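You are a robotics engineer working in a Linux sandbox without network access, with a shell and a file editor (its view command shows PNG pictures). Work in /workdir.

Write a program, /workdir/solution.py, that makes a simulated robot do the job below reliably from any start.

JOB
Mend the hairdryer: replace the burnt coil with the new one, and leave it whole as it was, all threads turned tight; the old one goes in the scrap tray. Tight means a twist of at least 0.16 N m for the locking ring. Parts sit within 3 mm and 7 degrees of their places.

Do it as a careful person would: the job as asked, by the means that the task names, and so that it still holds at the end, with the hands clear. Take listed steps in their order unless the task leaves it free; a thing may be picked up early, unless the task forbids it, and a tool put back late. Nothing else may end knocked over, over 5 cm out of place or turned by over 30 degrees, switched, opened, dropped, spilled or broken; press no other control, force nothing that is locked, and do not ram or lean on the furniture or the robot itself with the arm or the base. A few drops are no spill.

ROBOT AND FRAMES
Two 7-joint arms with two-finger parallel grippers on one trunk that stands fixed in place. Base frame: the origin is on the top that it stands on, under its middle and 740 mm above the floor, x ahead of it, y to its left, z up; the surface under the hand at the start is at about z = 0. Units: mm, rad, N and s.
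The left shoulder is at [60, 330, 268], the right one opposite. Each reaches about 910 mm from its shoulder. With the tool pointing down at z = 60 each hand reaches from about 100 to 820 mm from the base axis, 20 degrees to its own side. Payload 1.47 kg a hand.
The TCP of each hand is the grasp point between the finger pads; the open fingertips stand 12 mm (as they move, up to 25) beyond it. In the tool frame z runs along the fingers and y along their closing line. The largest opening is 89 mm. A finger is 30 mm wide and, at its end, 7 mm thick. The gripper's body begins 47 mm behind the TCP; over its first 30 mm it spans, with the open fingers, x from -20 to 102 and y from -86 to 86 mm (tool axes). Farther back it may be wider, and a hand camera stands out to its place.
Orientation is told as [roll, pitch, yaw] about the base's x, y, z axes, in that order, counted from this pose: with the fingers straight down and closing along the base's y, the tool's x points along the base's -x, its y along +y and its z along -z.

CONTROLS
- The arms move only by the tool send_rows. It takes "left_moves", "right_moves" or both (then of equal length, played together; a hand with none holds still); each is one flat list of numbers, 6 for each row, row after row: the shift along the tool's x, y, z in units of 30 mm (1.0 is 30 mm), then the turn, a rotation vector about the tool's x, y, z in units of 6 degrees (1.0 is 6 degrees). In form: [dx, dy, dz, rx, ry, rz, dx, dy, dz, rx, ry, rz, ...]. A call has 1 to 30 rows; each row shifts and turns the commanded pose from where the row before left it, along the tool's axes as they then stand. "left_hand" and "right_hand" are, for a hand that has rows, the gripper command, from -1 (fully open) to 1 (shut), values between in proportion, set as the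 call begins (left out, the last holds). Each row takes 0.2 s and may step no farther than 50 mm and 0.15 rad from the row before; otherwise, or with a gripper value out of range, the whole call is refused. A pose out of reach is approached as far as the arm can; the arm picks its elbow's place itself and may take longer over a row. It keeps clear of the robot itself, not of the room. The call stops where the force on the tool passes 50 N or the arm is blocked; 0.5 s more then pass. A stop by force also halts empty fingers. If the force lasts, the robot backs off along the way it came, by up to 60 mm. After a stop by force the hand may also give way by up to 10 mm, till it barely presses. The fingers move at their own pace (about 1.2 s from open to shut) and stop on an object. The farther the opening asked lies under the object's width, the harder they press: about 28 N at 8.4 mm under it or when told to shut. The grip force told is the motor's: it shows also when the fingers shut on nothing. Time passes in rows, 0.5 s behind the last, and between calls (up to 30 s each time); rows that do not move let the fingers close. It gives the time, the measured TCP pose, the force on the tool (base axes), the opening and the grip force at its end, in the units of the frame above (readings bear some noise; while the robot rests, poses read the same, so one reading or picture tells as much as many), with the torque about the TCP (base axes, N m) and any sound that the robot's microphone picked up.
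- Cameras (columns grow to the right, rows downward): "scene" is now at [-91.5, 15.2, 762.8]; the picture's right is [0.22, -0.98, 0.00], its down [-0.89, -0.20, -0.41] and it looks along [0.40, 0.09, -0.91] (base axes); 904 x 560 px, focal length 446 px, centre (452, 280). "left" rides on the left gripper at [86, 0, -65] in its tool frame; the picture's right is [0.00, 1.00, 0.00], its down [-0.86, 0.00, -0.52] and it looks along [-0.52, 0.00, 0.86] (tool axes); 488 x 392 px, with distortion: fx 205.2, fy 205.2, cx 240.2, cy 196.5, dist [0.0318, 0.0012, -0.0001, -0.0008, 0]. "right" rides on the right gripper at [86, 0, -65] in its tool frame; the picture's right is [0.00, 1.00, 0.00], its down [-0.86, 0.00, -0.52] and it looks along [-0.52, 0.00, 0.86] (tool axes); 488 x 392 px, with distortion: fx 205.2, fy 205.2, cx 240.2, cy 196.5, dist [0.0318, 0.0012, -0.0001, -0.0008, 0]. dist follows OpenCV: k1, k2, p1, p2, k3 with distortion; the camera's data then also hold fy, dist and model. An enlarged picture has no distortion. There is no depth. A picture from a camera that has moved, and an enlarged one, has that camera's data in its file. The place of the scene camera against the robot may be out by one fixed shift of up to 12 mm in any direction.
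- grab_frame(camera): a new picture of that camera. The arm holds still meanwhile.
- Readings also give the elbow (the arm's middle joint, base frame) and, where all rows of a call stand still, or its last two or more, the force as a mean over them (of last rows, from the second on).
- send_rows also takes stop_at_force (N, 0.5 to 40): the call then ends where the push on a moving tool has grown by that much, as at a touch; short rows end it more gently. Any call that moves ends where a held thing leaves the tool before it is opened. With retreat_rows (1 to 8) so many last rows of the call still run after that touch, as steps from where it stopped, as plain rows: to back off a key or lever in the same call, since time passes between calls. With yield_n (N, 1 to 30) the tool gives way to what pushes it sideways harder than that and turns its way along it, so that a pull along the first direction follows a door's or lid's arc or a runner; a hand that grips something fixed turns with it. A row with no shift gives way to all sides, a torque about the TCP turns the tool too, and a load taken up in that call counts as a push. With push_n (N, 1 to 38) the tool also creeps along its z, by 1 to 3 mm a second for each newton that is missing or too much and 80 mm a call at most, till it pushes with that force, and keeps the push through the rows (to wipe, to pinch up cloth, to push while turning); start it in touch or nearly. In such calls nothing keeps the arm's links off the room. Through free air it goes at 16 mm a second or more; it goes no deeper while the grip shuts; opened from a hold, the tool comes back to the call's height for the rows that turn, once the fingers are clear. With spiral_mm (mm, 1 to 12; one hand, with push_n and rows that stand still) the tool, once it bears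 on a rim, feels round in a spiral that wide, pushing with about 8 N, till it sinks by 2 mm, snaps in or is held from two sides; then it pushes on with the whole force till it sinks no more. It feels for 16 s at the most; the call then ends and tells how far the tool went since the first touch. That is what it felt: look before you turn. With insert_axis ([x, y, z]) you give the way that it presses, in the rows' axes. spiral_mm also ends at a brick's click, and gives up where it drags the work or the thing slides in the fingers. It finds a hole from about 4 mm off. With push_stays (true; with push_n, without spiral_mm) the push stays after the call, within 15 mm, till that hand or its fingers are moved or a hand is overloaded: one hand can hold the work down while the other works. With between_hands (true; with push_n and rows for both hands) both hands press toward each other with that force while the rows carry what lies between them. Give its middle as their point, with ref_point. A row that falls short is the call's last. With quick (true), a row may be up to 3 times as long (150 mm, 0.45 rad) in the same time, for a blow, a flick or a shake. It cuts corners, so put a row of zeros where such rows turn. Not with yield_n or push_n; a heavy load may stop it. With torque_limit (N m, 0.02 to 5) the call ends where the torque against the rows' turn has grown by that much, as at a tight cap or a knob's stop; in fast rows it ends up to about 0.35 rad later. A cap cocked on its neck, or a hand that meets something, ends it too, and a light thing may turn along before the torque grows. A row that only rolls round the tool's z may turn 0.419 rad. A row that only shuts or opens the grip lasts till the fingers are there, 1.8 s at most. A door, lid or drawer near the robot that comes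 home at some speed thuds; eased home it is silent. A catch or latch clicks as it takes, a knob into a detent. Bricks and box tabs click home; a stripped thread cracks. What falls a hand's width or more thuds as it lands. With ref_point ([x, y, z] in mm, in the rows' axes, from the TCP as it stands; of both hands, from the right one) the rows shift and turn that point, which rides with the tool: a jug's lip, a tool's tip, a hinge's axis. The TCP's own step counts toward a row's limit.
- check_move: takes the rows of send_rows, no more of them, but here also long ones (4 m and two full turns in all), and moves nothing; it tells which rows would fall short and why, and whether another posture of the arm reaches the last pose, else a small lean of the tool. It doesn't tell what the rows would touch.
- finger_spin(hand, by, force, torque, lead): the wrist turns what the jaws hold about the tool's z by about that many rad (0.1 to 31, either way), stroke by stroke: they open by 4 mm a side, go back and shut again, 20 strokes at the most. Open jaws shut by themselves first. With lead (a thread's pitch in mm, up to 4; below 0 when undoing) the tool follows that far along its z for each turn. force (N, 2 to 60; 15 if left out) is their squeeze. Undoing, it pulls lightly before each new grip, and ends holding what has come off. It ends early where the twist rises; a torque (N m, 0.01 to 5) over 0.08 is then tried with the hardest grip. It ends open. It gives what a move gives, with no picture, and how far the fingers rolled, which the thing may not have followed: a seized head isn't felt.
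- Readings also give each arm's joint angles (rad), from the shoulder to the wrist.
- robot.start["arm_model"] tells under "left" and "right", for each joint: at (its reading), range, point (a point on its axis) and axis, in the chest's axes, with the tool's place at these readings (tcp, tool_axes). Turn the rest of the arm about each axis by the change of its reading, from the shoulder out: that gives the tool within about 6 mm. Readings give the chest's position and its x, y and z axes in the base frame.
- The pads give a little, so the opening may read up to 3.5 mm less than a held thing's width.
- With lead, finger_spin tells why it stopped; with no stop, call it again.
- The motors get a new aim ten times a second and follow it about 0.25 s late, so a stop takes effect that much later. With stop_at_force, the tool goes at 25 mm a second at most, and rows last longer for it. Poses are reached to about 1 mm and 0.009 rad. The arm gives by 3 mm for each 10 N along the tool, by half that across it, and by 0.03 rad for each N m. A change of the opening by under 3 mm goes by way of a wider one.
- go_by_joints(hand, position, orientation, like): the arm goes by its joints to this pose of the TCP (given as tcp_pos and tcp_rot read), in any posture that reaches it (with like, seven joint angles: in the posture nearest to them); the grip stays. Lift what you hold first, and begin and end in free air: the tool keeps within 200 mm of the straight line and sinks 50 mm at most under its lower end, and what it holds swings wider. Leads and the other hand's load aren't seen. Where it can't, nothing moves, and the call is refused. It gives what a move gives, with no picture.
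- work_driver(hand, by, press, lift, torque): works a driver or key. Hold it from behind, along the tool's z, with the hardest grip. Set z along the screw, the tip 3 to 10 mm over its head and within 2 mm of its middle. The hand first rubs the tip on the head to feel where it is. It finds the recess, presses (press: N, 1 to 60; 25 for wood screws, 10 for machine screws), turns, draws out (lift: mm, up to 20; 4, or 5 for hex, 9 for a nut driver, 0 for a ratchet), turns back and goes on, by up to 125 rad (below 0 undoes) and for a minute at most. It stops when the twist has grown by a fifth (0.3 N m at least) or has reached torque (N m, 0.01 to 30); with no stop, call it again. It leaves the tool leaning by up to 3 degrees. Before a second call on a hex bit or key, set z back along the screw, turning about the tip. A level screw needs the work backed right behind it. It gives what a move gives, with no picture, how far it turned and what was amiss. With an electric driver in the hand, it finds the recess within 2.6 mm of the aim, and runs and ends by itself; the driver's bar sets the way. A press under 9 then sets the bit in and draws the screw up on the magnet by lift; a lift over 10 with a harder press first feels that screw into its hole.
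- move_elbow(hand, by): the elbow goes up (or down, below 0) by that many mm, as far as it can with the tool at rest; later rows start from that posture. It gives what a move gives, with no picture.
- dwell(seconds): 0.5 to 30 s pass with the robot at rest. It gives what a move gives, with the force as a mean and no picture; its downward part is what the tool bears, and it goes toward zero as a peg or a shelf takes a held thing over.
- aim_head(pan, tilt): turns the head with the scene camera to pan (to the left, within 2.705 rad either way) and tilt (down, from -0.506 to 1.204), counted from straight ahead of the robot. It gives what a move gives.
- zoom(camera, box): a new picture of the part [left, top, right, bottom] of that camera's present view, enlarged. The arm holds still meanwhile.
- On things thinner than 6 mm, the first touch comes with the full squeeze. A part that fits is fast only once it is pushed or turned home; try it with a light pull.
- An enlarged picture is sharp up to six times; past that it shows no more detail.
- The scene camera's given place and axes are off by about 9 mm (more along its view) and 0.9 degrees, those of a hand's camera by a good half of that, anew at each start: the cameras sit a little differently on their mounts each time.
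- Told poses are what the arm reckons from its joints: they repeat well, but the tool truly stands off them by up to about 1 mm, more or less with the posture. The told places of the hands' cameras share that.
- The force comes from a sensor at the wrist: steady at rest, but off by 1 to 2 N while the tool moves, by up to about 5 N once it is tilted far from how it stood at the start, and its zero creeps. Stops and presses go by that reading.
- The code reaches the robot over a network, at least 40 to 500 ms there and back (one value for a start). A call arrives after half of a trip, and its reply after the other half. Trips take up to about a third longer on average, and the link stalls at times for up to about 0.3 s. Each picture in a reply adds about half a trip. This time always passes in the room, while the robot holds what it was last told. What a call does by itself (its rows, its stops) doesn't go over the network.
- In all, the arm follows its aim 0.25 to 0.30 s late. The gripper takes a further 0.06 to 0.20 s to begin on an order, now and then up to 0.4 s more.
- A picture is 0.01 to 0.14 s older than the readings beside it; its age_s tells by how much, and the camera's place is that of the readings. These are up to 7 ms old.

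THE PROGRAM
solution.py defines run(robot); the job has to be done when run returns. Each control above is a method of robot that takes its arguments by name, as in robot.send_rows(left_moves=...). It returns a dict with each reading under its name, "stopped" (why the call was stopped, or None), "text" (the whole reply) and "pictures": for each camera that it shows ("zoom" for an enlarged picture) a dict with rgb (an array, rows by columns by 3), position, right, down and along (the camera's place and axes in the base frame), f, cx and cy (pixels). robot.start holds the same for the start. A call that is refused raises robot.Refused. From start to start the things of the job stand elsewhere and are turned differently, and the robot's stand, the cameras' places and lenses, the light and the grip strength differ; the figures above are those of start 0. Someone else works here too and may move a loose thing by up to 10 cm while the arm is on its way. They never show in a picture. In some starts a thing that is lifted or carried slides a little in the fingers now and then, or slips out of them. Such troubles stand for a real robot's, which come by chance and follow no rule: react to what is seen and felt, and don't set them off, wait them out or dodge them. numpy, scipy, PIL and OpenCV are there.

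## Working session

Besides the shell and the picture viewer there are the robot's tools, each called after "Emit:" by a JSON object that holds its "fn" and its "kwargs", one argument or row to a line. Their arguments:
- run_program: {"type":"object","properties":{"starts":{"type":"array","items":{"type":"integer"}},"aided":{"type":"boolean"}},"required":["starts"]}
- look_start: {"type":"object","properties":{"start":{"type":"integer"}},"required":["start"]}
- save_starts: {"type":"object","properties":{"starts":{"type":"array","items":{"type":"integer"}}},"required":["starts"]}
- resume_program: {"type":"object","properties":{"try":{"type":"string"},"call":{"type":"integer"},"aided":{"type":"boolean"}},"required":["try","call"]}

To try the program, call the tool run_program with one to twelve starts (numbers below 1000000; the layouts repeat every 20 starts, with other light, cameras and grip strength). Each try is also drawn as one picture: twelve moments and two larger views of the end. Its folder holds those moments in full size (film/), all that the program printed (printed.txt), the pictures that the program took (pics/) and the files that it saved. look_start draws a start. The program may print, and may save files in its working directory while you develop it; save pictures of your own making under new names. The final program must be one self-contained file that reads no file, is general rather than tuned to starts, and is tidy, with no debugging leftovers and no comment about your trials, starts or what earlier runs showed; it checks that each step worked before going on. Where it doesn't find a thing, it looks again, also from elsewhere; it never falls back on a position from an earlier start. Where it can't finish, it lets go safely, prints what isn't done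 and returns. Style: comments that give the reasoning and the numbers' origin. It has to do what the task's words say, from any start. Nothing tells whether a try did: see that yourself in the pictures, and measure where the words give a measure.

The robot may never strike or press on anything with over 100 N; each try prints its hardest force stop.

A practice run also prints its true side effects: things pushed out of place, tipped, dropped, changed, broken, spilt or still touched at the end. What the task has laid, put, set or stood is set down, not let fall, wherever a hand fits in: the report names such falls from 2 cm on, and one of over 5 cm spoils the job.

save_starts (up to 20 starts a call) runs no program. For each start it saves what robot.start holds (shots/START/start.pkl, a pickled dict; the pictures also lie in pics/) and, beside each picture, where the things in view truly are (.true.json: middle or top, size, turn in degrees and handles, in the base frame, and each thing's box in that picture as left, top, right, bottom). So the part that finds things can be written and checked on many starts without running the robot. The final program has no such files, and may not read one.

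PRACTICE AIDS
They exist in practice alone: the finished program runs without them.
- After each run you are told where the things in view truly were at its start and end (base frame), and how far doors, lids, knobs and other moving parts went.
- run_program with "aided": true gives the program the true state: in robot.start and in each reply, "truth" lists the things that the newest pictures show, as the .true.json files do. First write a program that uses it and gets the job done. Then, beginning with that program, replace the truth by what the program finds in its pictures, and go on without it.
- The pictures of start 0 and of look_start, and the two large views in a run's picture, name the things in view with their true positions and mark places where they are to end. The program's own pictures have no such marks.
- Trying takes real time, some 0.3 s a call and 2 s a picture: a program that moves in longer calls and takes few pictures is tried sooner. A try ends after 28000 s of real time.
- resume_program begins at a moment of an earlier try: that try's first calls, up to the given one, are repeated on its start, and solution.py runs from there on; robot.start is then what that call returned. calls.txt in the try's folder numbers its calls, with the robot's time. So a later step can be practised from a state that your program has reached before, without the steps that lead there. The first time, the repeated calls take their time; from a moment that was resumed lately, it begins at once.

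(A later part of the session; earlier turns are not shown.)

```bash
cd /workdir && sed -n 1,440p src/main.py
```

```text
"""Replace the burnt coil of a hairdryer and close it again.

The dryer stands nose down in a fixture. From the top: the rear shell, held by a locking ring; under
it the fan, motor and heat shield, which lift out as one stack; under those the coil. The left arm
does all the work, and the right one stands aside. Units: mm, degrees, N, N m; base frame.
"""
from collections import namedtuple
from functools import lru_cache

import cv2
import numpy as np
from scipy.optimize import least_squares
from scipy.spatial.transform import Rotation


class Trouble(Exception):
    """The job cannot go on."""


class Slipped(Trouble):
    """The jaws no longer hold what they took."""


def rotation(rotvec):
    return Rotation.from_rotvec(rotvec).as_matrix()


def heading(degrees):
    return np.array([np.cos(np.radians(degrees)), np.sin(np.radians(degrees))])


def bearing(vector):
    return np.degrees(np.arctan2(vector[1], vector[0]))


def wrap(degrees):
    return (degrees + 180) % 360 - 180


def apart(a, b):
    """Distance between two points as seen from above."""
    return np.hypot(a[0] - b[0], a[1] - b[1])


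# ---------------------------------------------------------------------------------------- seeing

class View:
    """A picture with its camera. `mount` is the camera's true shift and turn against the told one."""

    def __init__(self, picture, mount):
        told = np.column_stack([picture[key] for key in ("right", "down", "along")])
        self.picture = picture
        self.origin = picture["position"] + told @ mount[:3]
        self.axes = told @ rotation(mount[3:])
        self.rgb = picture["rgb"].astype(np.float32)
        self.size = np.array(self.rgb.shape[1::-1])
        self.focal = np.array([picture["f"], picture.get("fy", picture["f"])])
        self.centre = np.array([picture["cx"], picture["cy"]]) - 0.5
        self.dist = picture.get("dist", np.zeros(5))

    def local(self, points):
        return (np.asarray(points) - self.origin) @ self.axes

    def pixel(self, points):
        local = self.local(points)
        depth = np.maximum(local[..., 2], 1e-3)
        x, y = local[..., 0] / depth, local[..., 1] / depth
        k1, k2, p1, p2 = self.dist[:4]
        rr = np.minimum(x * x + y * y, 9)  # far outside the picture the lens model means nothing
        gain = 1 + k1 * rr + k2 * rr * rr
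        bent = np.stack([x * gain + 2 * p1 * x * y + p2 * (rr + 2 * x * x),
                         y * gain + p1 * (rr + 2 * y * y) + 2 * p2 * x * y], axis=-1)
        return self.centre + self.focal * bent

    def at_height(self, point, z):
        """Where the line of sight through `point` passes the height z."""
        ray = np.asarray(point) - self.origin
        return self.origin + ray * (z - self.origin[2]) / ray[2]

    def plan(self, centre, reach, step):
        """The level plane through `centre` drawn to scale: colours, places, and what is in view."""
        ticks = np.arange(-round(reach / step), round(reach / step) + 1) * step
        x, y = np.meshgrid(centre[0] + ticks, centre[1] + ticks)
        points = np.dstack([x, y, np.full_like(x, centre[2])])
        pixels = self.pixel(points).astype(np.float32)
        seen = ((pixels >= 0) & (pixels <= self.size - 1)).all(axis=-1)
        rgb = cv2.remap(self.rgb, pixels, None, cv2.INTER_LINEAR, borderMode=cv2.BORDER_REPLICATE)
        return rgb, points, seen


# A pattern is a flat face drawn to scale: shade(x, y) is 1 where it is light, 0 where it is dark and
# nan where it does not matter. Matching is by normalised correlation, so exposure and tint drop out.
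Pattern = namedtuple("Pattern", "shade radius step channel angles")
Hit = namedtuple("Hit", "score point angle")


def grille_shade(x, y):
    """The rear shell's top: light bars every 4 mm from r = 3.7, and a rim from r = 22 to 25."""
    r = np.hypot(x, y)
    return np.where(r < 24.7, (r > 22) | (r > 2) & (np.abs((r - 1.7) % 4 - 2) < 0.9), np.nan)


def star_shade(x, y):
    """A coil's top: three crossed mica plates, 1.8 mm thick."""
    off = np.min([np.abs(x * s - y * c) for c, s in map(heading, (0, 60, 120))], axis=0)
    return np.where((np.hypot(x, y) < 15) & (off < 2.6), off < 0.9, np.nan)


def fan_shade(x, y):
    """The fan's top: hub and rim. The blades between them may stand any way."""
    r = np.hypot(x, y)
    light = (r > 2.2) & (r < 6) | (r > 17.7) & (r < 19)
    return np.where((r < 7.5) | (r > 16) & (r < 20), light, np.nan)


def leaflet_shade(x, y):
    """The leaflet's front edge, 420 mm long, with the card at x > 0 and bare table before it."""
    card = (x > 0) & (np.abs(y) < 210)
    return np.where((x > -40) & (x < np.where(np.abs(y) < 200, 25, 0)) & (np.abs(y) < 240)
                    | (x >= 0) & (x < 15) & (np.abs(y) > 225) & (np.abs(y) < 260), card, np.nan)


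def lightness(rgb):
    return np.log(rgb[..., 1] + 20)


def sootiness(rgb):
    """Lightness of black things: what shines through their gaps counts no more than their lit edges."""
    return np.log(np.minimum(rgb[..., 1], 40) + 10)


def orangeness(rgb):
    return (rgb[..., 0] - rgb[..., 2]) / 100


def warmth(rgb):
    """Red against blue, counted from the table's, which is the coolest large surface in view."""
    ratio = np.log((rgb[..., 0] + 10) / (rgb[..., 2] + 10))
    return ratio - np.percentile(ratio, 25)


def creaminess(rgb):
    return np.clip(warmth(rgb), 0, 0.3)


GRILLE = Pattern(grille_shade, 25, 0.4, lightness, (0,))
STAR = Pattern(star_shade, 15, 0.4, lightness, range(0, 60, 4))
BURNT_STAR = STAR._replace(channel=sootiness)
FAN = Pattern(fan_shade, 20, 0.4, orangeness, (0,))
LEAFLET = Pattern(leaflet_shade, 265, 5, creaminess, range(-36, 37, 3))
SURE = 0.38  # the right face scores 0.55 to 0.9, anything else under 0.25


@lru_cache(maxsize=None)
def stencil(shade, radius, step, angle):
    """A pattern turned by `angle` as zero-mean weights and their mask, drawn 3 x finer for smooth edges."""
    cells = 2 * int(np.ceil(radius / step)) + 1
    ticks = (np.arange(3 * cells) - (3 * cells - 1) / 2) * step / 3
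    x, y = np.meshgrid(ticks, ticks)
    c, s = heading(angle)
    drawn = shade(c * x + s * y, c * y - s * x).reshape(cells, 3, cells, 3).mean(axis=(1, 3))
    mask = np.isfinite(drawn)
    weights = np.where(mask, drawn - drawn[mask].mean(), 0)
    return (weights / np.linalg.norm(weights)).astype(np.float32), mask.astype(np.float32)


def match(view, pattern, near, reach):
    """The best place of a level pattern within `reach` of the point `near`, at that point's height."""
    rgb, points, _ = view.plan(near, reach + pattern.radius + pattern.step, pattern.step)
    image = pattern.channel(rgb).astype(np.float32)
    image -= image.mean()
    best = Hit(-1, np.asarray(near), 0)
    for angle in pattern.angles:
        weights, mask = stencil(pattern.shade, pattern.radius, pattern.step, angle)
        fit, total, squares = (cv2.matchTemplate(a, b, cv2.TM_CCORR)
                               for a, b in ((image, weights), (image, mask), (image * image, mask)))
        # The added grain of 3 % keeps blank areas from scoring by chance.
        spread = np.maximum(squares - total ** 2 / mask.sum(), 0) + mask.sum() * 0.03 ** 2
        score = fit / np.sqrt(spread)
        row, col = np.unravel_index(score[1:-1, 1:-1].argmax(), np.subtract(score.shape, 2))
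        peak = score[row:row + 3, col:col + 3]
        if peak[1, 1] > best.score:
            between = [np.clip(0.5 * (a - c) / min(a - 2 * b + c, -1e-6), -1, 1)
                       for a, b, c in (peak[1], peak[:, 1])]
            point = points[row + 1 + len(mask) // 2, col + 1 + len(mask) // 2]
            best = Hit(float(peak[1, 1]), point + np.r_[between, 0] * pattern.step, angle)
    return best


def match_by_size(view, pattern, near, reach, span):
    """Like match, but the height is free by `span` either way and follows from the apparent size."""
    step = 0.02 * (view.origin[2] - near[2])  # 2 % of size shifts a rim by a quarter of its width
    count = np.ceil(span / step)
    hit = max((match(view, pattern, view.at_height(near, near[2] + k * step), reach)
               for k in np.arange(-count, count + 1)), key=lambda h: h.score)
    return max((match(view, pattern, view.at_height(hit.point, hit.point[2] + k * step), 2)
                for k in np.linspace(-1, 1, 9)), key=lambda h: h.score)


class Plan:
    """A level plane drawn to scale, its colours counted from the table's."""
    STEP = 3

    def __init__(self, view, centre, reach):
        rgb, self.points, self.seen = view.plan(centre, reach, self.STEP)
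        logs = np.log(cv2.GaussianBlur(rgb, (3, 3), 0) + 10)
        ratio = logs[..., 0] - logs[..., 2]
        coolest = self.seen & (ratio <= np.percentile(ratio[self.seen], 50))
        logs -= np.median(logs[coolest], axis=0)
        # Warmth: plate -0.12, table 0, white 0.22, card 0.3, and copper, gold or red over 0.5.
        self.warm = logs[..., 0] - logs[..., 2]
        self.red = logs[..., 0] - logs[..., 1]
        self.light = logs[..., 1]

    def blobs(self, mask, least_area, join=0):
        """The patches of `mask` as arrays of xy, largest first; gaps up to `join` wide are bridged."""
        mask = (mask & self.seen).astype(np.uint8)
        bridge = np.ones((join // self.STEP | 1,) * 2, np.uint8)
        count, labels = cv2.connectedComponents(cv2.morphologyEx(mask, cv2.MORPH_CLOSE, bridge))
        found = [self.points[(labels == k) & (mask > 0)][:, :2] for k in range(1, count)]
        return sorted((xy for xy in found if len(xy) * self.STEP ** 2 >= least_area), key=len, reverse=True)

    def is_bare(self, xy, radius):
        """Whether nothing but table shows within `radius` of xy."""
        disc = np.linalg.norm(self.points[..., :2] - xy[:2], axis=-1) < radius
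        table = self.seen & (np.abs(self.warm) < 0.09) & (np.abs(self.light) < 0.5)
        return disc.any() and table[disc].mean() > 0.98


def rectangle(xy):
    """Middle, length, width and direction of the smallest rectangle round these points."""
    middle, (a, b), angle = cv2.minAreaRect(xy.astype(np.float32))
    return (np.array(middle), a, b, angle) if a > b else (np.array(middle), b, a, angle + 90)


# ---------------------------------------------------------------------------------------- moving
# A pose is [x, y, z, yaw, lean]. The jaws always close level. With a lean the fingers point toward
# the yaw, which takes the camera down. The yaw is not wrapped: it keeps count of the wrist's turn.

SHOULDER = np.array([60.0, 330.0])  # of the left arm
STRAIGHT_DOWN = np.diag([-1.0, 1.0, -1.0])
FULL_GAP = 89.0


def tool_axes(pose):
    return rotation([0, 0, np.radians(pose[3])]) @ STRAIGHT_DOWN @ rotation([0, -np.radians(pose[4]), 0])


def drawn_back(pose, distance):
    """The pose `distance` back along the fingers."""
    return np.r_[pose[:3] - distance * tool_axes(pose)[:, 2], pose[3:]]


def at_height(pose, z):
    return np.r_[pose[:2], z, pose[3:]]


def straight(start, end, step=40.0, turn_step=7.5):
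    """Poses from start to end, one for each row (the robot allows 50 mm and 8.6 degrees)."""
    change = end - start
    count = int(np.ceil(max(np.linalg.norm(change[:3]) / step, np.hypot(*change[3:]) / turn_step, 1e-6)))
    return [start + change * k / count for k in range(1, count + 1)]


def round_shoulder(start, end):
    """Like straight, but on an arc round the shoulder, so that the hand never comes too near it."""
    polar = [np.r_[apart(p, SHOULDER), bearing(p[:2] - SHOULDER), p[2:]] for p in (start, end)]
    change = polar[1] - polar[0]
    length = np.linalg.norm([change[0], np.radians(change[1]) * max(polar[0][0], polar[1][0]), change[2]])
    count = int(np.ceil(max(length / 36, np.hypot(*change[3:]) / 7.5, 1e-6)))
    steps = [polar[0] + change * k / count for k in range(1, count + 1)]
    return [np.r_[SHOULDER + p[0] * heading(p[1]), p[2:]] for p in steps]


class Arm:
    """Turns poses into the robot's relative rows."""

    def __init__(self, robot, side):
        self.robot, self.side = robot, side
        self.reply = robot.start
        self.gap_asked = FULL_GAP
        joints = self.read("joint angles")
        self.pose = np.r_[0, 0, 0, 180 + np.degrees(joints[6] - joints[0] - joints[2]), 0]
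        self.take_stock()

    def read(self, name):
        return np.array(self.reply[f"{self.side}_{name}"], float)

    @property
    def position(self):
        return self.read("tcp_pos")

    @property
    def axes(self):
        return Rotation.from_euler("xyz", self.read("tcp_rot")).as_matrix() @ STRAIGHT_DOWN

    @property
    def gap(self):
        return float(self.read("finger_gap"))

    def take_stock(self):
        """Go on from the measured pose, as the robot does after a stop."""
        self.aim = self.position, self.axes
        _, across, along = self.axes.T
        yaw = self.pose[3] + wrap(bearing(across) - 90 - self.pose[3])
        self.pose = np.r_[self.position, yaw, bearing([-along[2], along[:2] @ heading(yaw)])]

    def rows(self, poses):
        """The rows through these poses, and the aim that they leave. The robot drops the tiniest
        steps, so they are dropped here too and made up for in later rows."""
        position, axes = self.aim
        numbers = []
        for pose in poses:
            turn = Rotation.from_matrix(axes.T @ tool_axes(pose)).as_rotvec(degrees=True)
            row = np.r_[(pose[:3] - position) @ axes / 30, turn / 6].round(3)
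            row[np.abs(row) < 0.003] = 0
            position, axes = position + axes @ row[:3] * 30, axes @ rotation(np.radians(row[3:] * 6))
            numbers += row.tolist()
        return {f"{self.side}_moves": numbers}, (position, axes)

    def can_follow(self, poses):
        return "every row is in reach" in self.robot.check_move(**self.rows(poses)[0])["text"]

    def follow(self, poses, loaded=False, **options):
        """Go through the poses. Returns why the robot stopped short, or None."""
        for first in range(0, len(poses), 30):
            part = poses[first:first + 30]
            moves, aim = self.rows(part)
            self.reply = self.robot.send_rows(**moves, **options)
            if self.reply["stopped"] or "out of reach" in self.reply["text"]:
                self.take_stock()
                return self.reply["stopped"] or "out of reach"
            self.aim, self.pose = aim, part[-1]
            if not loaded:
                # The robot's own aim is never told. Each reading lies within 1 mm of it, so drawing
                # ours part of the way toward the readings keeps the two from drifting apart.
                turn = Rotation.from_matrix(aim[1].T @ self.axes).as_rotvec()
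                self.aim = aim[0] + 0.4 * (self.position - aim[0]), aim[1] @ rotation(0.4 * turn)
        return None

    def move(self, pose, step=40.0, **options):
        return self.follow(straight(self.pose, pose, step), **options)

    def set_gap(self, gap):
        self.gap_asked = gap
        self.reply = self.robot.send_rows(**{f"{self.side}_moves": [0.0] * 6,
                                             f"{self.side}_hand": 1 - 2 * gap / FULL_GAP})

    def feel_for_hole(self, force, width):
        self.reply = self.robot.send_rows(**{f"{self.side}_moves": [0.0] * 12}, push_n=force, spiral_mm=width)
        self.take_stock()


# ---------------------------------------------------------------------------------------- keeping clear

Box = namedtuple("Box", "middle axes half rounding")


def block(xy, direction, length, width, height):
    return Box(np.r_[xy[:2], height / 2], rotation([0, 0, np.radians(direction)]),
               np.array([length, width, height]) / 2, 0)


def post(xy, radius, height):
    """An upright round thing. Its rounded top is raised so that it covers the real edge."""
    core = max(height - radius / 2, 0)
    return Box(np.r_[xy[:2], core / 2], np.eye(3), np.array([0, 0, core / 2]), radius)


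def hand_balls(gap):
    """Balls [x, y, z, radius] in the tool frame that cover fingers, knuckles, camera, body and wrist."""
    side = gap / 2
    jaw = [(0, side + 3, 10, 15), (0, side + 8, -15, 17), (0, side + 22, -45, 20), (0, side + 15, -75, 25)]
    return np.array(jaw + [(x, -y, z, r) for x, y, z, r in jaw]
                    + [(86, 0, -70, 28), (55, 0, -110, 35), (0, 0, -95, 48), (0, 0, -150, 55),
                       (0, 0, -200, 60), (0, 0, -250, 80)], float)


def room(poses, balls, boxes):
    """The least distance between the balls, carried through these poses, and the boxes."""
    centres = np.array([pose[:3] + balls[:, :3] @ tool_axes(pose).T for pose in poses])
    least = np.inf
    for box in boxes:
        outside = np.maximum(np.abs((centres - box.middle) @ box.axes) - box.half, 0)
        least = min(least, (np.linalg.norm(outside, axis=-1) - box.rounding - balls[:, 3]).min())
    return least


# ---------------------------------------------------------------------------------------- the job

# top: height of the patterned face over the foot. width: where it is gripped. radius: the largest.
# hold: the TCP's height over the foot, which keeps the fingertips just off the dryer's rim (z = 75).
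# seat: the foot's height in the dryer. hang: how far something hangs below the foot when it is lifted.
# slide: how far it may slide down the fingers and still be held.
Part = namedtuple("Part", "name pattern top width radius hold seat hang slide")
SHELL = Part("rear shell", GRILLE, 78, 50, 31, 65, 75, 10, 30)  # the loose ring hangs on its flange
STACK = Part("motor stack", FAN, 96, 41, 21, 58, 49, 0, 22)  # gripped by heat shield and motor flange at once
OLD_COIL = Part("burnt coil", BURNT_STAR, 54, 33, 21, 59, 45, 0, 20)
NEW_COIL = Part("new coil", STAR, 54, 33, 21, 59, 45, 0, 20)

RIM = 75  # height of the front shell's rim
TRAY_FLOOR, TRAY_RIM = 4, 30
WORK_AREA = np.array([300.0, 180.0, 0.0]), 480  # middle and reach of the table before the robot
LOOKOUT = np.array([370.0, 400.0, 350.0, 225.0, 0.0])  # here the left arm hides least from the head
RIGHT_REST = np.array([270.0, -250.0, 480.0, -20.0, 0.0])  # high up, before its own shoulder
CLOSE, FAR = 46, 140  # the TCP's height over a part for a close look and for a first one

# The ring (62 wide) lies too deep under the shell's top to be gripped from above. Leaning by 52
# degrees, the palm just clears the shell and the camera the table, and the hand swings round the axis.
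RING_WIDTH, RING_LEAN, RING_TURNS, PITCH = 62, 52, 3, 3.0
RING_GRIP_Z = 75  # when it is tight
TIGHT = 0.35  # twice what is asked, and far under what the thread bears


class Job:
    def __init__(self, robot):
        self.robot = robot
        self.arm = Arm(robot, "left")
        self.mounts = {"scene": np.zeros(6), "left": np.zeros(6)}
        self.axis = None  # xy of the dryer
        self.handle = None  # the direction of its handle
        self.fixed = []  # boxes round leaflet and bystanders
        self.tray = None  # middle, length, width, direction
        self.table = None  # the latest plan of the table
        self.feet = {}  # where each part stands
        self.held = None

    # ------------------------------------------------------------------ pictures

    def picture(self, camera):
        return View(self.robot.grab_frame(camera=camera)["pictures"][camera], self.mounts[camera])

    def zoom(self, camera, point, reach):
        """An enlarged picture that shows `reach` mm round the point."""
        whole = self.head_view if camera == "scene" else self.hand_view()
        half = np.clip(reach * whole.focal[1] / whole.local(point)[2], whole.size[1] / 12, whole.size[1] / 2)
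        half = half * whole.size / whole.size[1]
        middle = np.clip(whole.pixel(point), half, whole.size - half)
        box = np.r_[middle - half, middle + half].round().astype(int).tolist()
        return View(self.robot.zoom(camera=camera, box=box)["pictures"]["zoom"], self.mounts[camera])
```

```bash
cd /workdir && sed -n 440,900p src/main.py
```

```text
        return View(self.robot.zoom(camera=camera, box=box)["pictures"]["zoom"], self.mounts[camera])

    def hand_view(self):
        """The hand camera as it stands now, without taking a picture."""
        picture = dict(self.robot.start["pictures"]["left"])
        first = Arm(self.robot, "left")
        turn = self.arm.axes @ first.axes.T
        picture["position"] = self.arm.position + turn @ (picture["position"] - first.position)
        picture.update({key: turn @ picture[key] for key in ("right", "down", "along")})
        return View(picture, self.mounts["left"])

    # ------------------------------------------------------------------ the bench

    def stand_aside(self):
        right = Arm(self.robot, "right")
        right.pose[3] = wrap(right.pose[3])
        for arm, pose in ((right, RIGHT_REST), (self.arm, LOOKOUT)):
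            stop = arm.move(at_height(arm.pose, max(arm.pose[2], LOOKOUT[2]))) or arm.move(pose)
            if stop:
                raise Trouble(f"the {arm.side} arm cannot get out of the head camera's way: {stop}")

    def find_dryer(self):
        """The fixture's plate is the only thing bluer than the table, but for its print on the leaflet."""
        plates = self.table.blobs((self.table.warm < -0.05) & (self.table.light < -0.3), 1500, join=24)
        for plate in plates[:4]:
            middle, _, _, direction = rectangle(plate)
            near = np.r_[middle, SHELL.seat + SHELL.top]
            hit = match_by_size(self.zoom("scene", near, 150), GRILLE, near, 130, 25)
            if hit.score > SURE:
                view = self.head_view
                self.axis = view.at_height(hit.point, near[2])[:2]
                self.handle = direction + 180 * (heading(direction) @ (middle - self.axis) < 0)
                return True
        return False

    def calibrate(self):
        """Find the hand camera's mount and the dryer's axis together, from the grille at its known
        height: seen from opposite sides the mount's error changes sign, and its size gives the range."""
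        top = np.r_[self.axis, SHELL.seat + SHELL.top]
        outward = bearing(self.axis - SHOULDER)
        sightings = []
        for height, yaw, reach in ((FAR, 80, 45), (CLOSE, 80, 20), (CLOSE, 260, 25)):
            self.travel(np.r_[top[:2], top[2] + height, outward + yaw, 0])
            view = self.zoom("left", top, reach + 30)
            hit = match_by_size(view, GRILLE, top, reach, 20)
            if hit.score < SURE:
                raise Trouble("the hand camera does not find the dryer's grille")
            sightings.append((view.picture, view.local(hit.point)))
            top = np.r_[hit.point[:2], top[2]]

        def misfit(guess):
            errors = [guess[:3] / 5, guess[3:6] / 0.01]  # the mount is told to be off by about this much
            for picture, seen in sightings:
                due = View(picture, guess[:6]).local(np.r_[guess[6:], top[2]])
                errors += [(seen[:2] * due[2] / seen[2] - due[:2]) / 0.3, [(seen[2] / due[2] - 1) / 0.01]]
            return np.concatenate(errors)

        fit = least_squares(misfit, np.r_[np.zeros(6), top[:2]])
        if fit.cost > 25:
            raise Trouble("the views of the dryer's grille do not agree")
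        # The head camera saw the same grille: its miss there holds for the rest of the table too.
        self.mounts["scene"][:3] = np.r_[fit.x[6:] - self.axis, 0] @ self.head_view.axes
        self.head_view = View(self.head_view.picture, self.mounts["scene"])
        self.mounts["left"], self.axis = fit.x[:6], fit.x[6:]
        self.feet.update({part: np.r_[self.axis, part.seat] for part in (SHELL, STACK, OLD_COIL)})

    def read_table(self, coil_near):
        """Leaflet, tray and bystanders from the head camera's picture."""
        view = self.head_view
        self.table = Plan(view, *WORK_AREA)
        self.fixed = []
        facing = [angle + round(self.handle) + 90 for angle in LEAFLET.angles]  # it stands along the fixture
        edge = match(view, LEAFLET._replace(angles=facing), np.r_[self.axis, 0], 350)
        if edge.score > SURE:
            # Its front rises by 265 over a depth of 97; the box is the slab behind that face.
            axes = rotation([0, 0, np.radians(edge.angle)]) @ rotation([0, np.radians(20), 0])
            self.fixed.append(Box(edge.point + axes @ [40, 0, 141], axes, np.array([40, 215, 141]), 0))
        self.tray = self.find_tray(view, *WORK_AREA)
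        for blob in self.small_warm_things():
            if apart(blob, coil_near) > 40:
                self.fixed.append(post(blob, 25, 45))

    def small_warm_things(self):
        """Middles of copper, gold or orange things of a coil's size that stand on bare table."""
        plan = Plan(self.head_view, WORK_AREA[0] + [0, 0, 27], WORK_AREA[1])
        found = []
        for blob in plan.blobs(plan.warm > 0.45, 400, join=9):
            middle = blob.mean(axis=0)
            distance = np.linalg.norm(plan.points[..., :2] - middle, axis=-1)
            if len(blob) * plan.STEP ** 2 < 5000 and (plan.warm[(distance > 40) & (distance < 55)] < 0.1).mean() > 0.3:
                found.append(middle)
        return found

    @staticmethod
    def find_tray(view, near, reach):
        plan = Plan(view, np.r_[near[:2], TRAY_RIM], reach)
        for blob in plan.blobs(plan.red > 0.5, 6000, join=9):
            tray = rectangle(blob)
            if abs(tray[1] - 130) < 25 and abs(tray[2] - 110) < 25:
                return tray
        return None

    def find_new_coil(self):
        for middle in self.small_warm_things():
            near = np.r_[middle, NEW_COIL.top]
            hit = match(self.zoom("scene", near, 60), STAR, near, 30)
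            if hit.score > SURE:
                return np.r_[hit.point[:2], 0]
        return None

    def survey(self):
        self.stand_aside()
        self.head_view = self.picture("scene")
        self.table = Plan(self.head_view, *WORK_AREA)
        if not self.find_dryer():
            raise Trouble("the dryer is not in sight")
        coil = self.find_new_coil()
        if coil is None:
            raise Trouble("the new coil is not in sight")
        guess = self.axis
        self.calibrate()
        self.feet[NEW_COIL] = coil + np.r_[self.axis - guess, 0]
        self.read_table(self.feet[NEW_COIL])
        if self.tray is None:
            raise Trouble("the scrap tray is not in sight")

    def in_dryer(self, part):
        return bool(self.feet[part][2] == part.seat)

    def loose_things(self, but=None):
        boxes = [post(foot, part.radius, foot[2] + part.top) for part, foot in self.feet.items()
                 if part not in (but, self.held) and not self.in_dryer(part)]
        middle, length, width, direction = self.tray
        return self.fixed + boxes + [block(middle, direction, length, width, TRAY_RIM)]

    def obstacles(self, but=None):
        tallest = max([RIM] + [part.seat + part.top for part in self.feet
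                               if part not in (but, self.held) and self.in_dryer(part)])
        fixture = block(self.axis + 95 * heading(self.handle), self.handle, 140, 70, 66)
        head_post = block(np.array([5, 0]), 0, 110, 70, 135)
        return self.loose_things(but) + [post(self.axis, 28, tallest), fixture, head_post]

    # ------------------------------------------------------------------ getting about

    def route(self, pose):
        """The way there through free air: straight up, across as low as is safe, and down."""
        arm = self.arm
        balls = hand_balls(arm.gap)
        if self.held:
            part = self.held
            drop = np.arange(part.hold + part.hang + part.slide - part.radius - 10, -1, -15)
            balls = np.vstack([balls, [(0, 0, z, part.radius) for z in drop]])
        boxes = self.obstacles() if self.tray else []
        for z in np.arange(max(arm.pose[2], pose[2]), 420, 10):
            across = round_shoulder(at_height(arm.pose, z), at_height(pose, z))
            if room(across, balls, boxes) > 12:
                break
        path = straight(arm.pose, at_height(arm.pose, z), 25) if z > arm.pose[2] + 1 else []
        return path + across + (straight(across[-1], pose, 25) if z > pose[2] + 1 else [])

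    def check_hold(self):
        if self.held and abs(self.arm.gap - self.held.width) > 2.5:
            raise Slipped(f"the {self.held.name} slipped from the fingers")

    def can_go(self, pose):
        path = self.route(pose)
        return self.arm.can_follow(path[::-(len(path) // 30 + 1)][::-1])

    def travel(self, pose):
        stop = self.arm.follow(self.route(pose))
        self.check_hold()
        if stop:
            raise Trouble(f"the arm stopped on its way: {stop}")

    def choose_grip(self, part, foot, leans=(0,)):
        """A pose that holds the part standing at `foot`, in reach and with room round the hand."""
        outward = bearing(foot[:2] - SHOULDER)
        balls = hand_balls(part.width + 24)
        boxes = self.loose_things(part) if foot[2] == part.seat else self.obstacles(part)
        options = []
        for lean in leans:
            for twist in range(-120, 121, 15):  # from the middle of the wrist's range
                pose = np.r_[foot[:2], foot[2] + part.hold, outward + 180 + twist, lean]
                space = room([pose, drawn_back(pose, 50)], balls, boxes)
                options.append((min(space, 25) - abs(twist) / 30 - lean, pose))
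        for _, pose in sorted(options, key=lambda option: -option[0]):
            if self.can_go(pose):
                return pose
        return None

    # ------------------------------------------------------------------ the ring

    def ring_pose(self, azimuth, turned):
        """The grip on the ring, undone by `turned` degrees, with the hand on the side `azimuth`."""
        z = RING_GRIP_Z + min(max(turned, 0) / 360, RING_TURNS) * PITCH * 0.9
        return drawn_back(np.r_[self.axis, z, azimuth + 180, RING_LEAN], 9)  # the pads' middle is 9 ahead

    def swing(self, start, end, turned, lead=True, step=7.0):
        count = max(int(np.ceil(abs(end - start) / step)), 1)
        return [self.ring_pose(a, turned + lead * (a - start)) for a in np.linspace(start, end, count + 1)[1:]]

    def take_ring_stance(self, turned):
        """Choose the arc for the strokes and put the open jaws round the ring. Returns the arc's ends."""
        # Within 65 degrees of the side opposite the handle the fingers keep off handle and switch.
        arcs = [[]]
        for azimuth in wrap(self.handle + 180) + np.arange(-65, 66, 5):
            pose = self.ring_pose(azimuth, 0)
            if room([pose, drawn_back(pose, 60)], hand_balls(76), self.loose_things()) > 12:
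                arcs[-1].append(azimuth)
            else:
                arcs.append([])
        arc = max(arcs, key=len)
        while len(arc) > 6:
            low, high = max(arc[0], arc[-1] - 90), arc[-1]
            middle = self.ring_pose((low + high) / 2, turned)
            way_in = [drawn_back(middle, 130), middle]
            if self.arm.can_follow(way_in + self.swing(middle[3] - 180, high, 0, step=15)
                                   + self.swing(high, low, 0, step=15)):
                self.arm.set_gap(RING_WIDTH + 14)
                self.travel(np.r_[self.axis, SHELL.seat + SHELL.top + CLOSE, middle[3], 0])
                stop = self.arm.move(way_in[0]) or self.arm.move(drawn_back(middle, 40))
                if stop or self.arm.move(middle, step=5, stop_at_force=10):
                    raise Trouble("something is in the way to the ring")
                return low, high
            arc = arc[:-2]
        raise Trouble("there is no room to turn the ring")

    def leave_ring(self, azimuth, turned):
        arm = self.arm
        arm.set_gap(RING_WIDTH + 14)
        stop = arm.follow(self.swing(arm.pose[3] - 180, azimuth, turned, lead=False))
        stop = stop or arm.move(drawn_back(arm.pose, 130), step=25)
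        if stop or arm.move(np.r_[self.axis, SHELL.seat + SHELL.top + CLOSE + 20, arm.pose[3], 0]):
            raise Trouble("the hand cannot get away from the ring")

    def regrip_ring(self, azimuth, turned):
        arm = self.arm
        if arm.gap_asked < RING_WIDTH:
            arm.set_gap(RING_WIDTH + 11)
        stop = arm.follow(self.swing(arm.pose[3] - 180, azimuth, turned, lead=False))
        arm.set_gap(RING_WIDTH - 6)  # about 17 N: it slips before it could harm the thread
        if stop or abs(arm.gap - RING_WIDTH + 1.5) > 2.5:
            raise Trouble("the jaws do not get hold of the ring")

    def ring_is_free(self):
        """Pull the gripped ring up by 3 mm. On its thread it stays and the arm gives instead."""
        arm = self.arm
        pose, before, force = arm.pose, arm.position[2], arm.read("wrist_force")[2]
        arm.move(pose + [0, 0, 3, 0, 0], loaded=True)
        free = arm.position[2] - before > 1.5 and force - arm.read("wrist_force")[2] < 3.5
        arm.move(pose, loaded=True)
        return free

    def undo_ring(self):
        low, high = self.take_ring_stance(0)
        turned = 0
        while turned < 360 * (RING_TURNS + 2):
            self.regrip_ring(low, turned)
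            stop = self.arm.follow(self.swing(low, high, turned), loaded=True)
            if stop:
                raise Trouble(f"the ring does not turn: {stop}")
            turned += high - low
            if turned >= 360 * RING_TURNS and self.ring_is_free():
                return self.leave_ring((low + high) / 2, turned)
        raise Trouble("the ring does not come off")

    def do_up_ring(self):
        turned = 360 * RING_TURNS
        low, high = self.take_ring_stance(turned)
        while turned > -360:
            self.regrip_ring(high, turned)
            # A stop comes a quarter second late, so the last strokes go slowly.
            step = 7.0 if turned - (high - low) > 100 else 2.5
            stop = self.arm.follow(self.swing(high, low, turned, step=step), loaded=True, torque_limit=TIGHT)
            turned += self.arm.pose[3] - 180 - high
            if stop:
                if turned > 180:
                    raise Trouble(f"the ring jams {turned:.0f} degrees early: {stop}")
                return self.leave_ring((low + high) / 2, turned)
        raise Trouble("the ring does not get tight")

    # ------------------------------------------------------------------ the parts

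    def look_at(self, part, pose, reach):
        """Look for the part's top from this pose, and note where it stands."""
        foot = self.feet[part]
        top = foot + [0, 0, part.top]
        self.travel(pose)
        hit = match(self.zoom("left", top, reach + 25), part.pattern, top, reach)
        if hit.score > SURE:
            self.feet[part] = np.r_[hit.point[:2], foot[2]]
        return hit.score > SURE

    def viewpoint(self, xy, z):
        """A pose with the fingers down over xy, or as near as the shoulder lets the hand come."""
        outward = bearing(xy[:2] - SHOULDER)
        for extra in (0, 50, 100):
            place = SHOULDER + (max(apart(xy, SHOULDER), 200) + extra) * heading(outward)
            for twist in (0, -45, 45, -90, 90):
                pose = np.r_[place, z, outward + 180 + twist, 0]
                if room([pose], hand_balls(self.arm.gap), self.obstacles()) > 12 and self.can_go(pose):
                    return pose
        raise Trouble("the hand camera cannot be brought over the place")

    def line_up(self, part):
        """Find the part with the hand camera; returns the grip on it, with the hand before it."""
        for _ in range(4):  # it may be moved while the hand comes down
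            foot = self.feet[part]
            if not self.in_dryer(part) and not self.look_at(part, self.viewpoint(foot, part.top + FAR), 115):
                break
            foot = self.feet[part]
            grip = self.choose_grip(part, foot, (0, 30, 45))
            if grip is None:
                raise Trouble(f"the {part.name} is out of reach")
            if self.look_at(part, drawn_back(grip, part.top - part.hold + CLOSE), 20):
                return np.r_[self.feet[part][:2], grip[2:]]
        raise Trouble(f"the {part.name} is not in sight")

    def rim_height(self, part):
        """How high the rest of the dryer reaches, which the part has to be lifted over."""
        return max([RIM] + [p.seat + p.top for p in self.feet if p != part and self.in_dryer(p)])

    def pick(self, part):
        arm = self.arm
        for _ in range(3):
            arm.set_gap(part.width + 24)
            grip = self.line_up(part)
            before = drawn_back(grip, part.top - part.hold + CLOSE - 8)
            if not (arm.move(before) or arm.move(grip, step=5, stop_at_force=5)):
                arm.set_gap(part.width - 11)
                if abs(arm.gap - part.width) < 2.5:
                    break
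                arm.set_gap(part.width + 24)
            arm.move(before, step=15)
        else:
            raise Trouble(f"the jaws do not get hold of the {part.name}")
        self.held = part
        clear = (self.rim_height(part) if self.in_dryer(part) else 0) + part.hang + part.slide
        for pose in straight(grip, at_height(grip, clear + part.hold), 12 if part is STACK else 200):
            stop = arm.move(pose, step=5, stop_at_force=12)
            self.check_hold()
            if stop:
                raise Trouble(f"the {part.name} does not lift: {stop}")
        self.picture("left")
        if grip[4]:  # a slanting grip only served to get it out of a tight place
            self.put(part, self.free_spot(part), grip[4])
            self.pick(part)

    def put(self, part, foot, lean=0):
        arm = self.arm
        grip = self.choose_grip(part, foot, (lean,))
        if grip is None:
            raise Trouble(f"the place for the {part.name} is out of reach")
        inside = foot[2] == part.seat
        top = self.rim_height(part) if inside else foot[2]
        self.travel(at_height(grip, top + part.hang + part.slide + part.hold + 3))
        self.picture("left")
        for _ in range(4):
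            arm.move(at_height(arm.pose, grip[2] - 4), step=3, stop_at_force=4)
            self.check_hold()
            if arm.position[2] < grip[2] + part.slide:
                break
            if not inside:
                raise Trouble(f"the {part.name} meets something on its way down")
            arm.feel_for_hole(6, 4)
        else:
            raise Trouble(f"the {part.name} does not go in")
        arm.set_gap(part.width + 24)
        self.held, self.feet[part] = None, foot
        arm.move(drawn_back(grip, part.top - part.hold + CLOSE), step=15)
        if not self.look_at(part, arm.pose, 15) or apart(self.feet[part], foot) > 4:
            raise Trouble(f"the {part.name} does not stand where it was put")

    def tray_middle(self):
        """Look at the tray once more from above: it may have been moved."""
        for _ in range(4):
            middle = self.tray[0]
            self.travel(self.viewpoint(middle, 220))
            tray = self.find_tray(self.picture("left"), middle, 220)
            if tray is None:
                raise Trouble("the scrap tray is not in sight")
            self.tray = tray
            if apart(tray[0], middle) < 30:
                break
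        return np.r_[self.tray[0], TRAY_FLOOR]

    def free_spot(self, part):
        """The nearest bare place on the table with room for the hand round it."""
        spots = [np.r_[self.axis + distance * heading(self.handle + 180 + side), 0]
                 for distance in range(120, 300, 20) for side in sorted(range(-120, 121, 15), key=abs)]
        probe = np.array([[0, 0, 0, 0.0]])
        for spot in spots:
            if (230 < apart(spot, SHOULDER) < 600 and self.table.is_bare(spot, 40)
                    and room([np.r_[spot[:2], 30, 0, 0]], probe, self.obstacles(part)) > 85):
                return spot
        raise Trouble(f"there is no free place for the {part.name}")

    def transfer(self, part, destination):
        for _ in range(4):
            try:
                self.pick(part)
                return self.put(part, destination())
            except Slipped as slip:
                print(slip)
                self.picture("left")
                self.picture("scene")
                if self.arm.gap > part.width - 8:
                    raise
                self.held = None
                self.arm.set_gap(part.width + 24)
                over_dryer = apart(self.arm.pose, self.axis) < 8
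                self.feet[part] = np.r_[self.axis, part.seat] if over_dryer else np.r_[self.arm.pose[:2], 0]
                self.arm.move(self.arm.pose + [0, 0, 50, 0, 0])
        raise Trouble(f"the {part.name} keeps slipping")

    def mend(self):
        self.survey()
        self.undo_ring()
        for part in (SHELL, STACK):
            self.transfer(part, lambda: self.free_spot(part))
        self.transfer(OLD_COIL, self.tray_middle)
        for part in (NEW_COIL, STACK, SHELL):
            self.transfer(part, lambda: np.r_[self.axis, part.seat])
        self.do_up_ring()
        self.travel(LOOKOUT)


def run(robot):
    job = Job(robot)
    try:
        job.mend()
        print("Done.")
    except (Trouble, robot.Refused) as trouble:
        print(f"Not done: {trouble}.")
```

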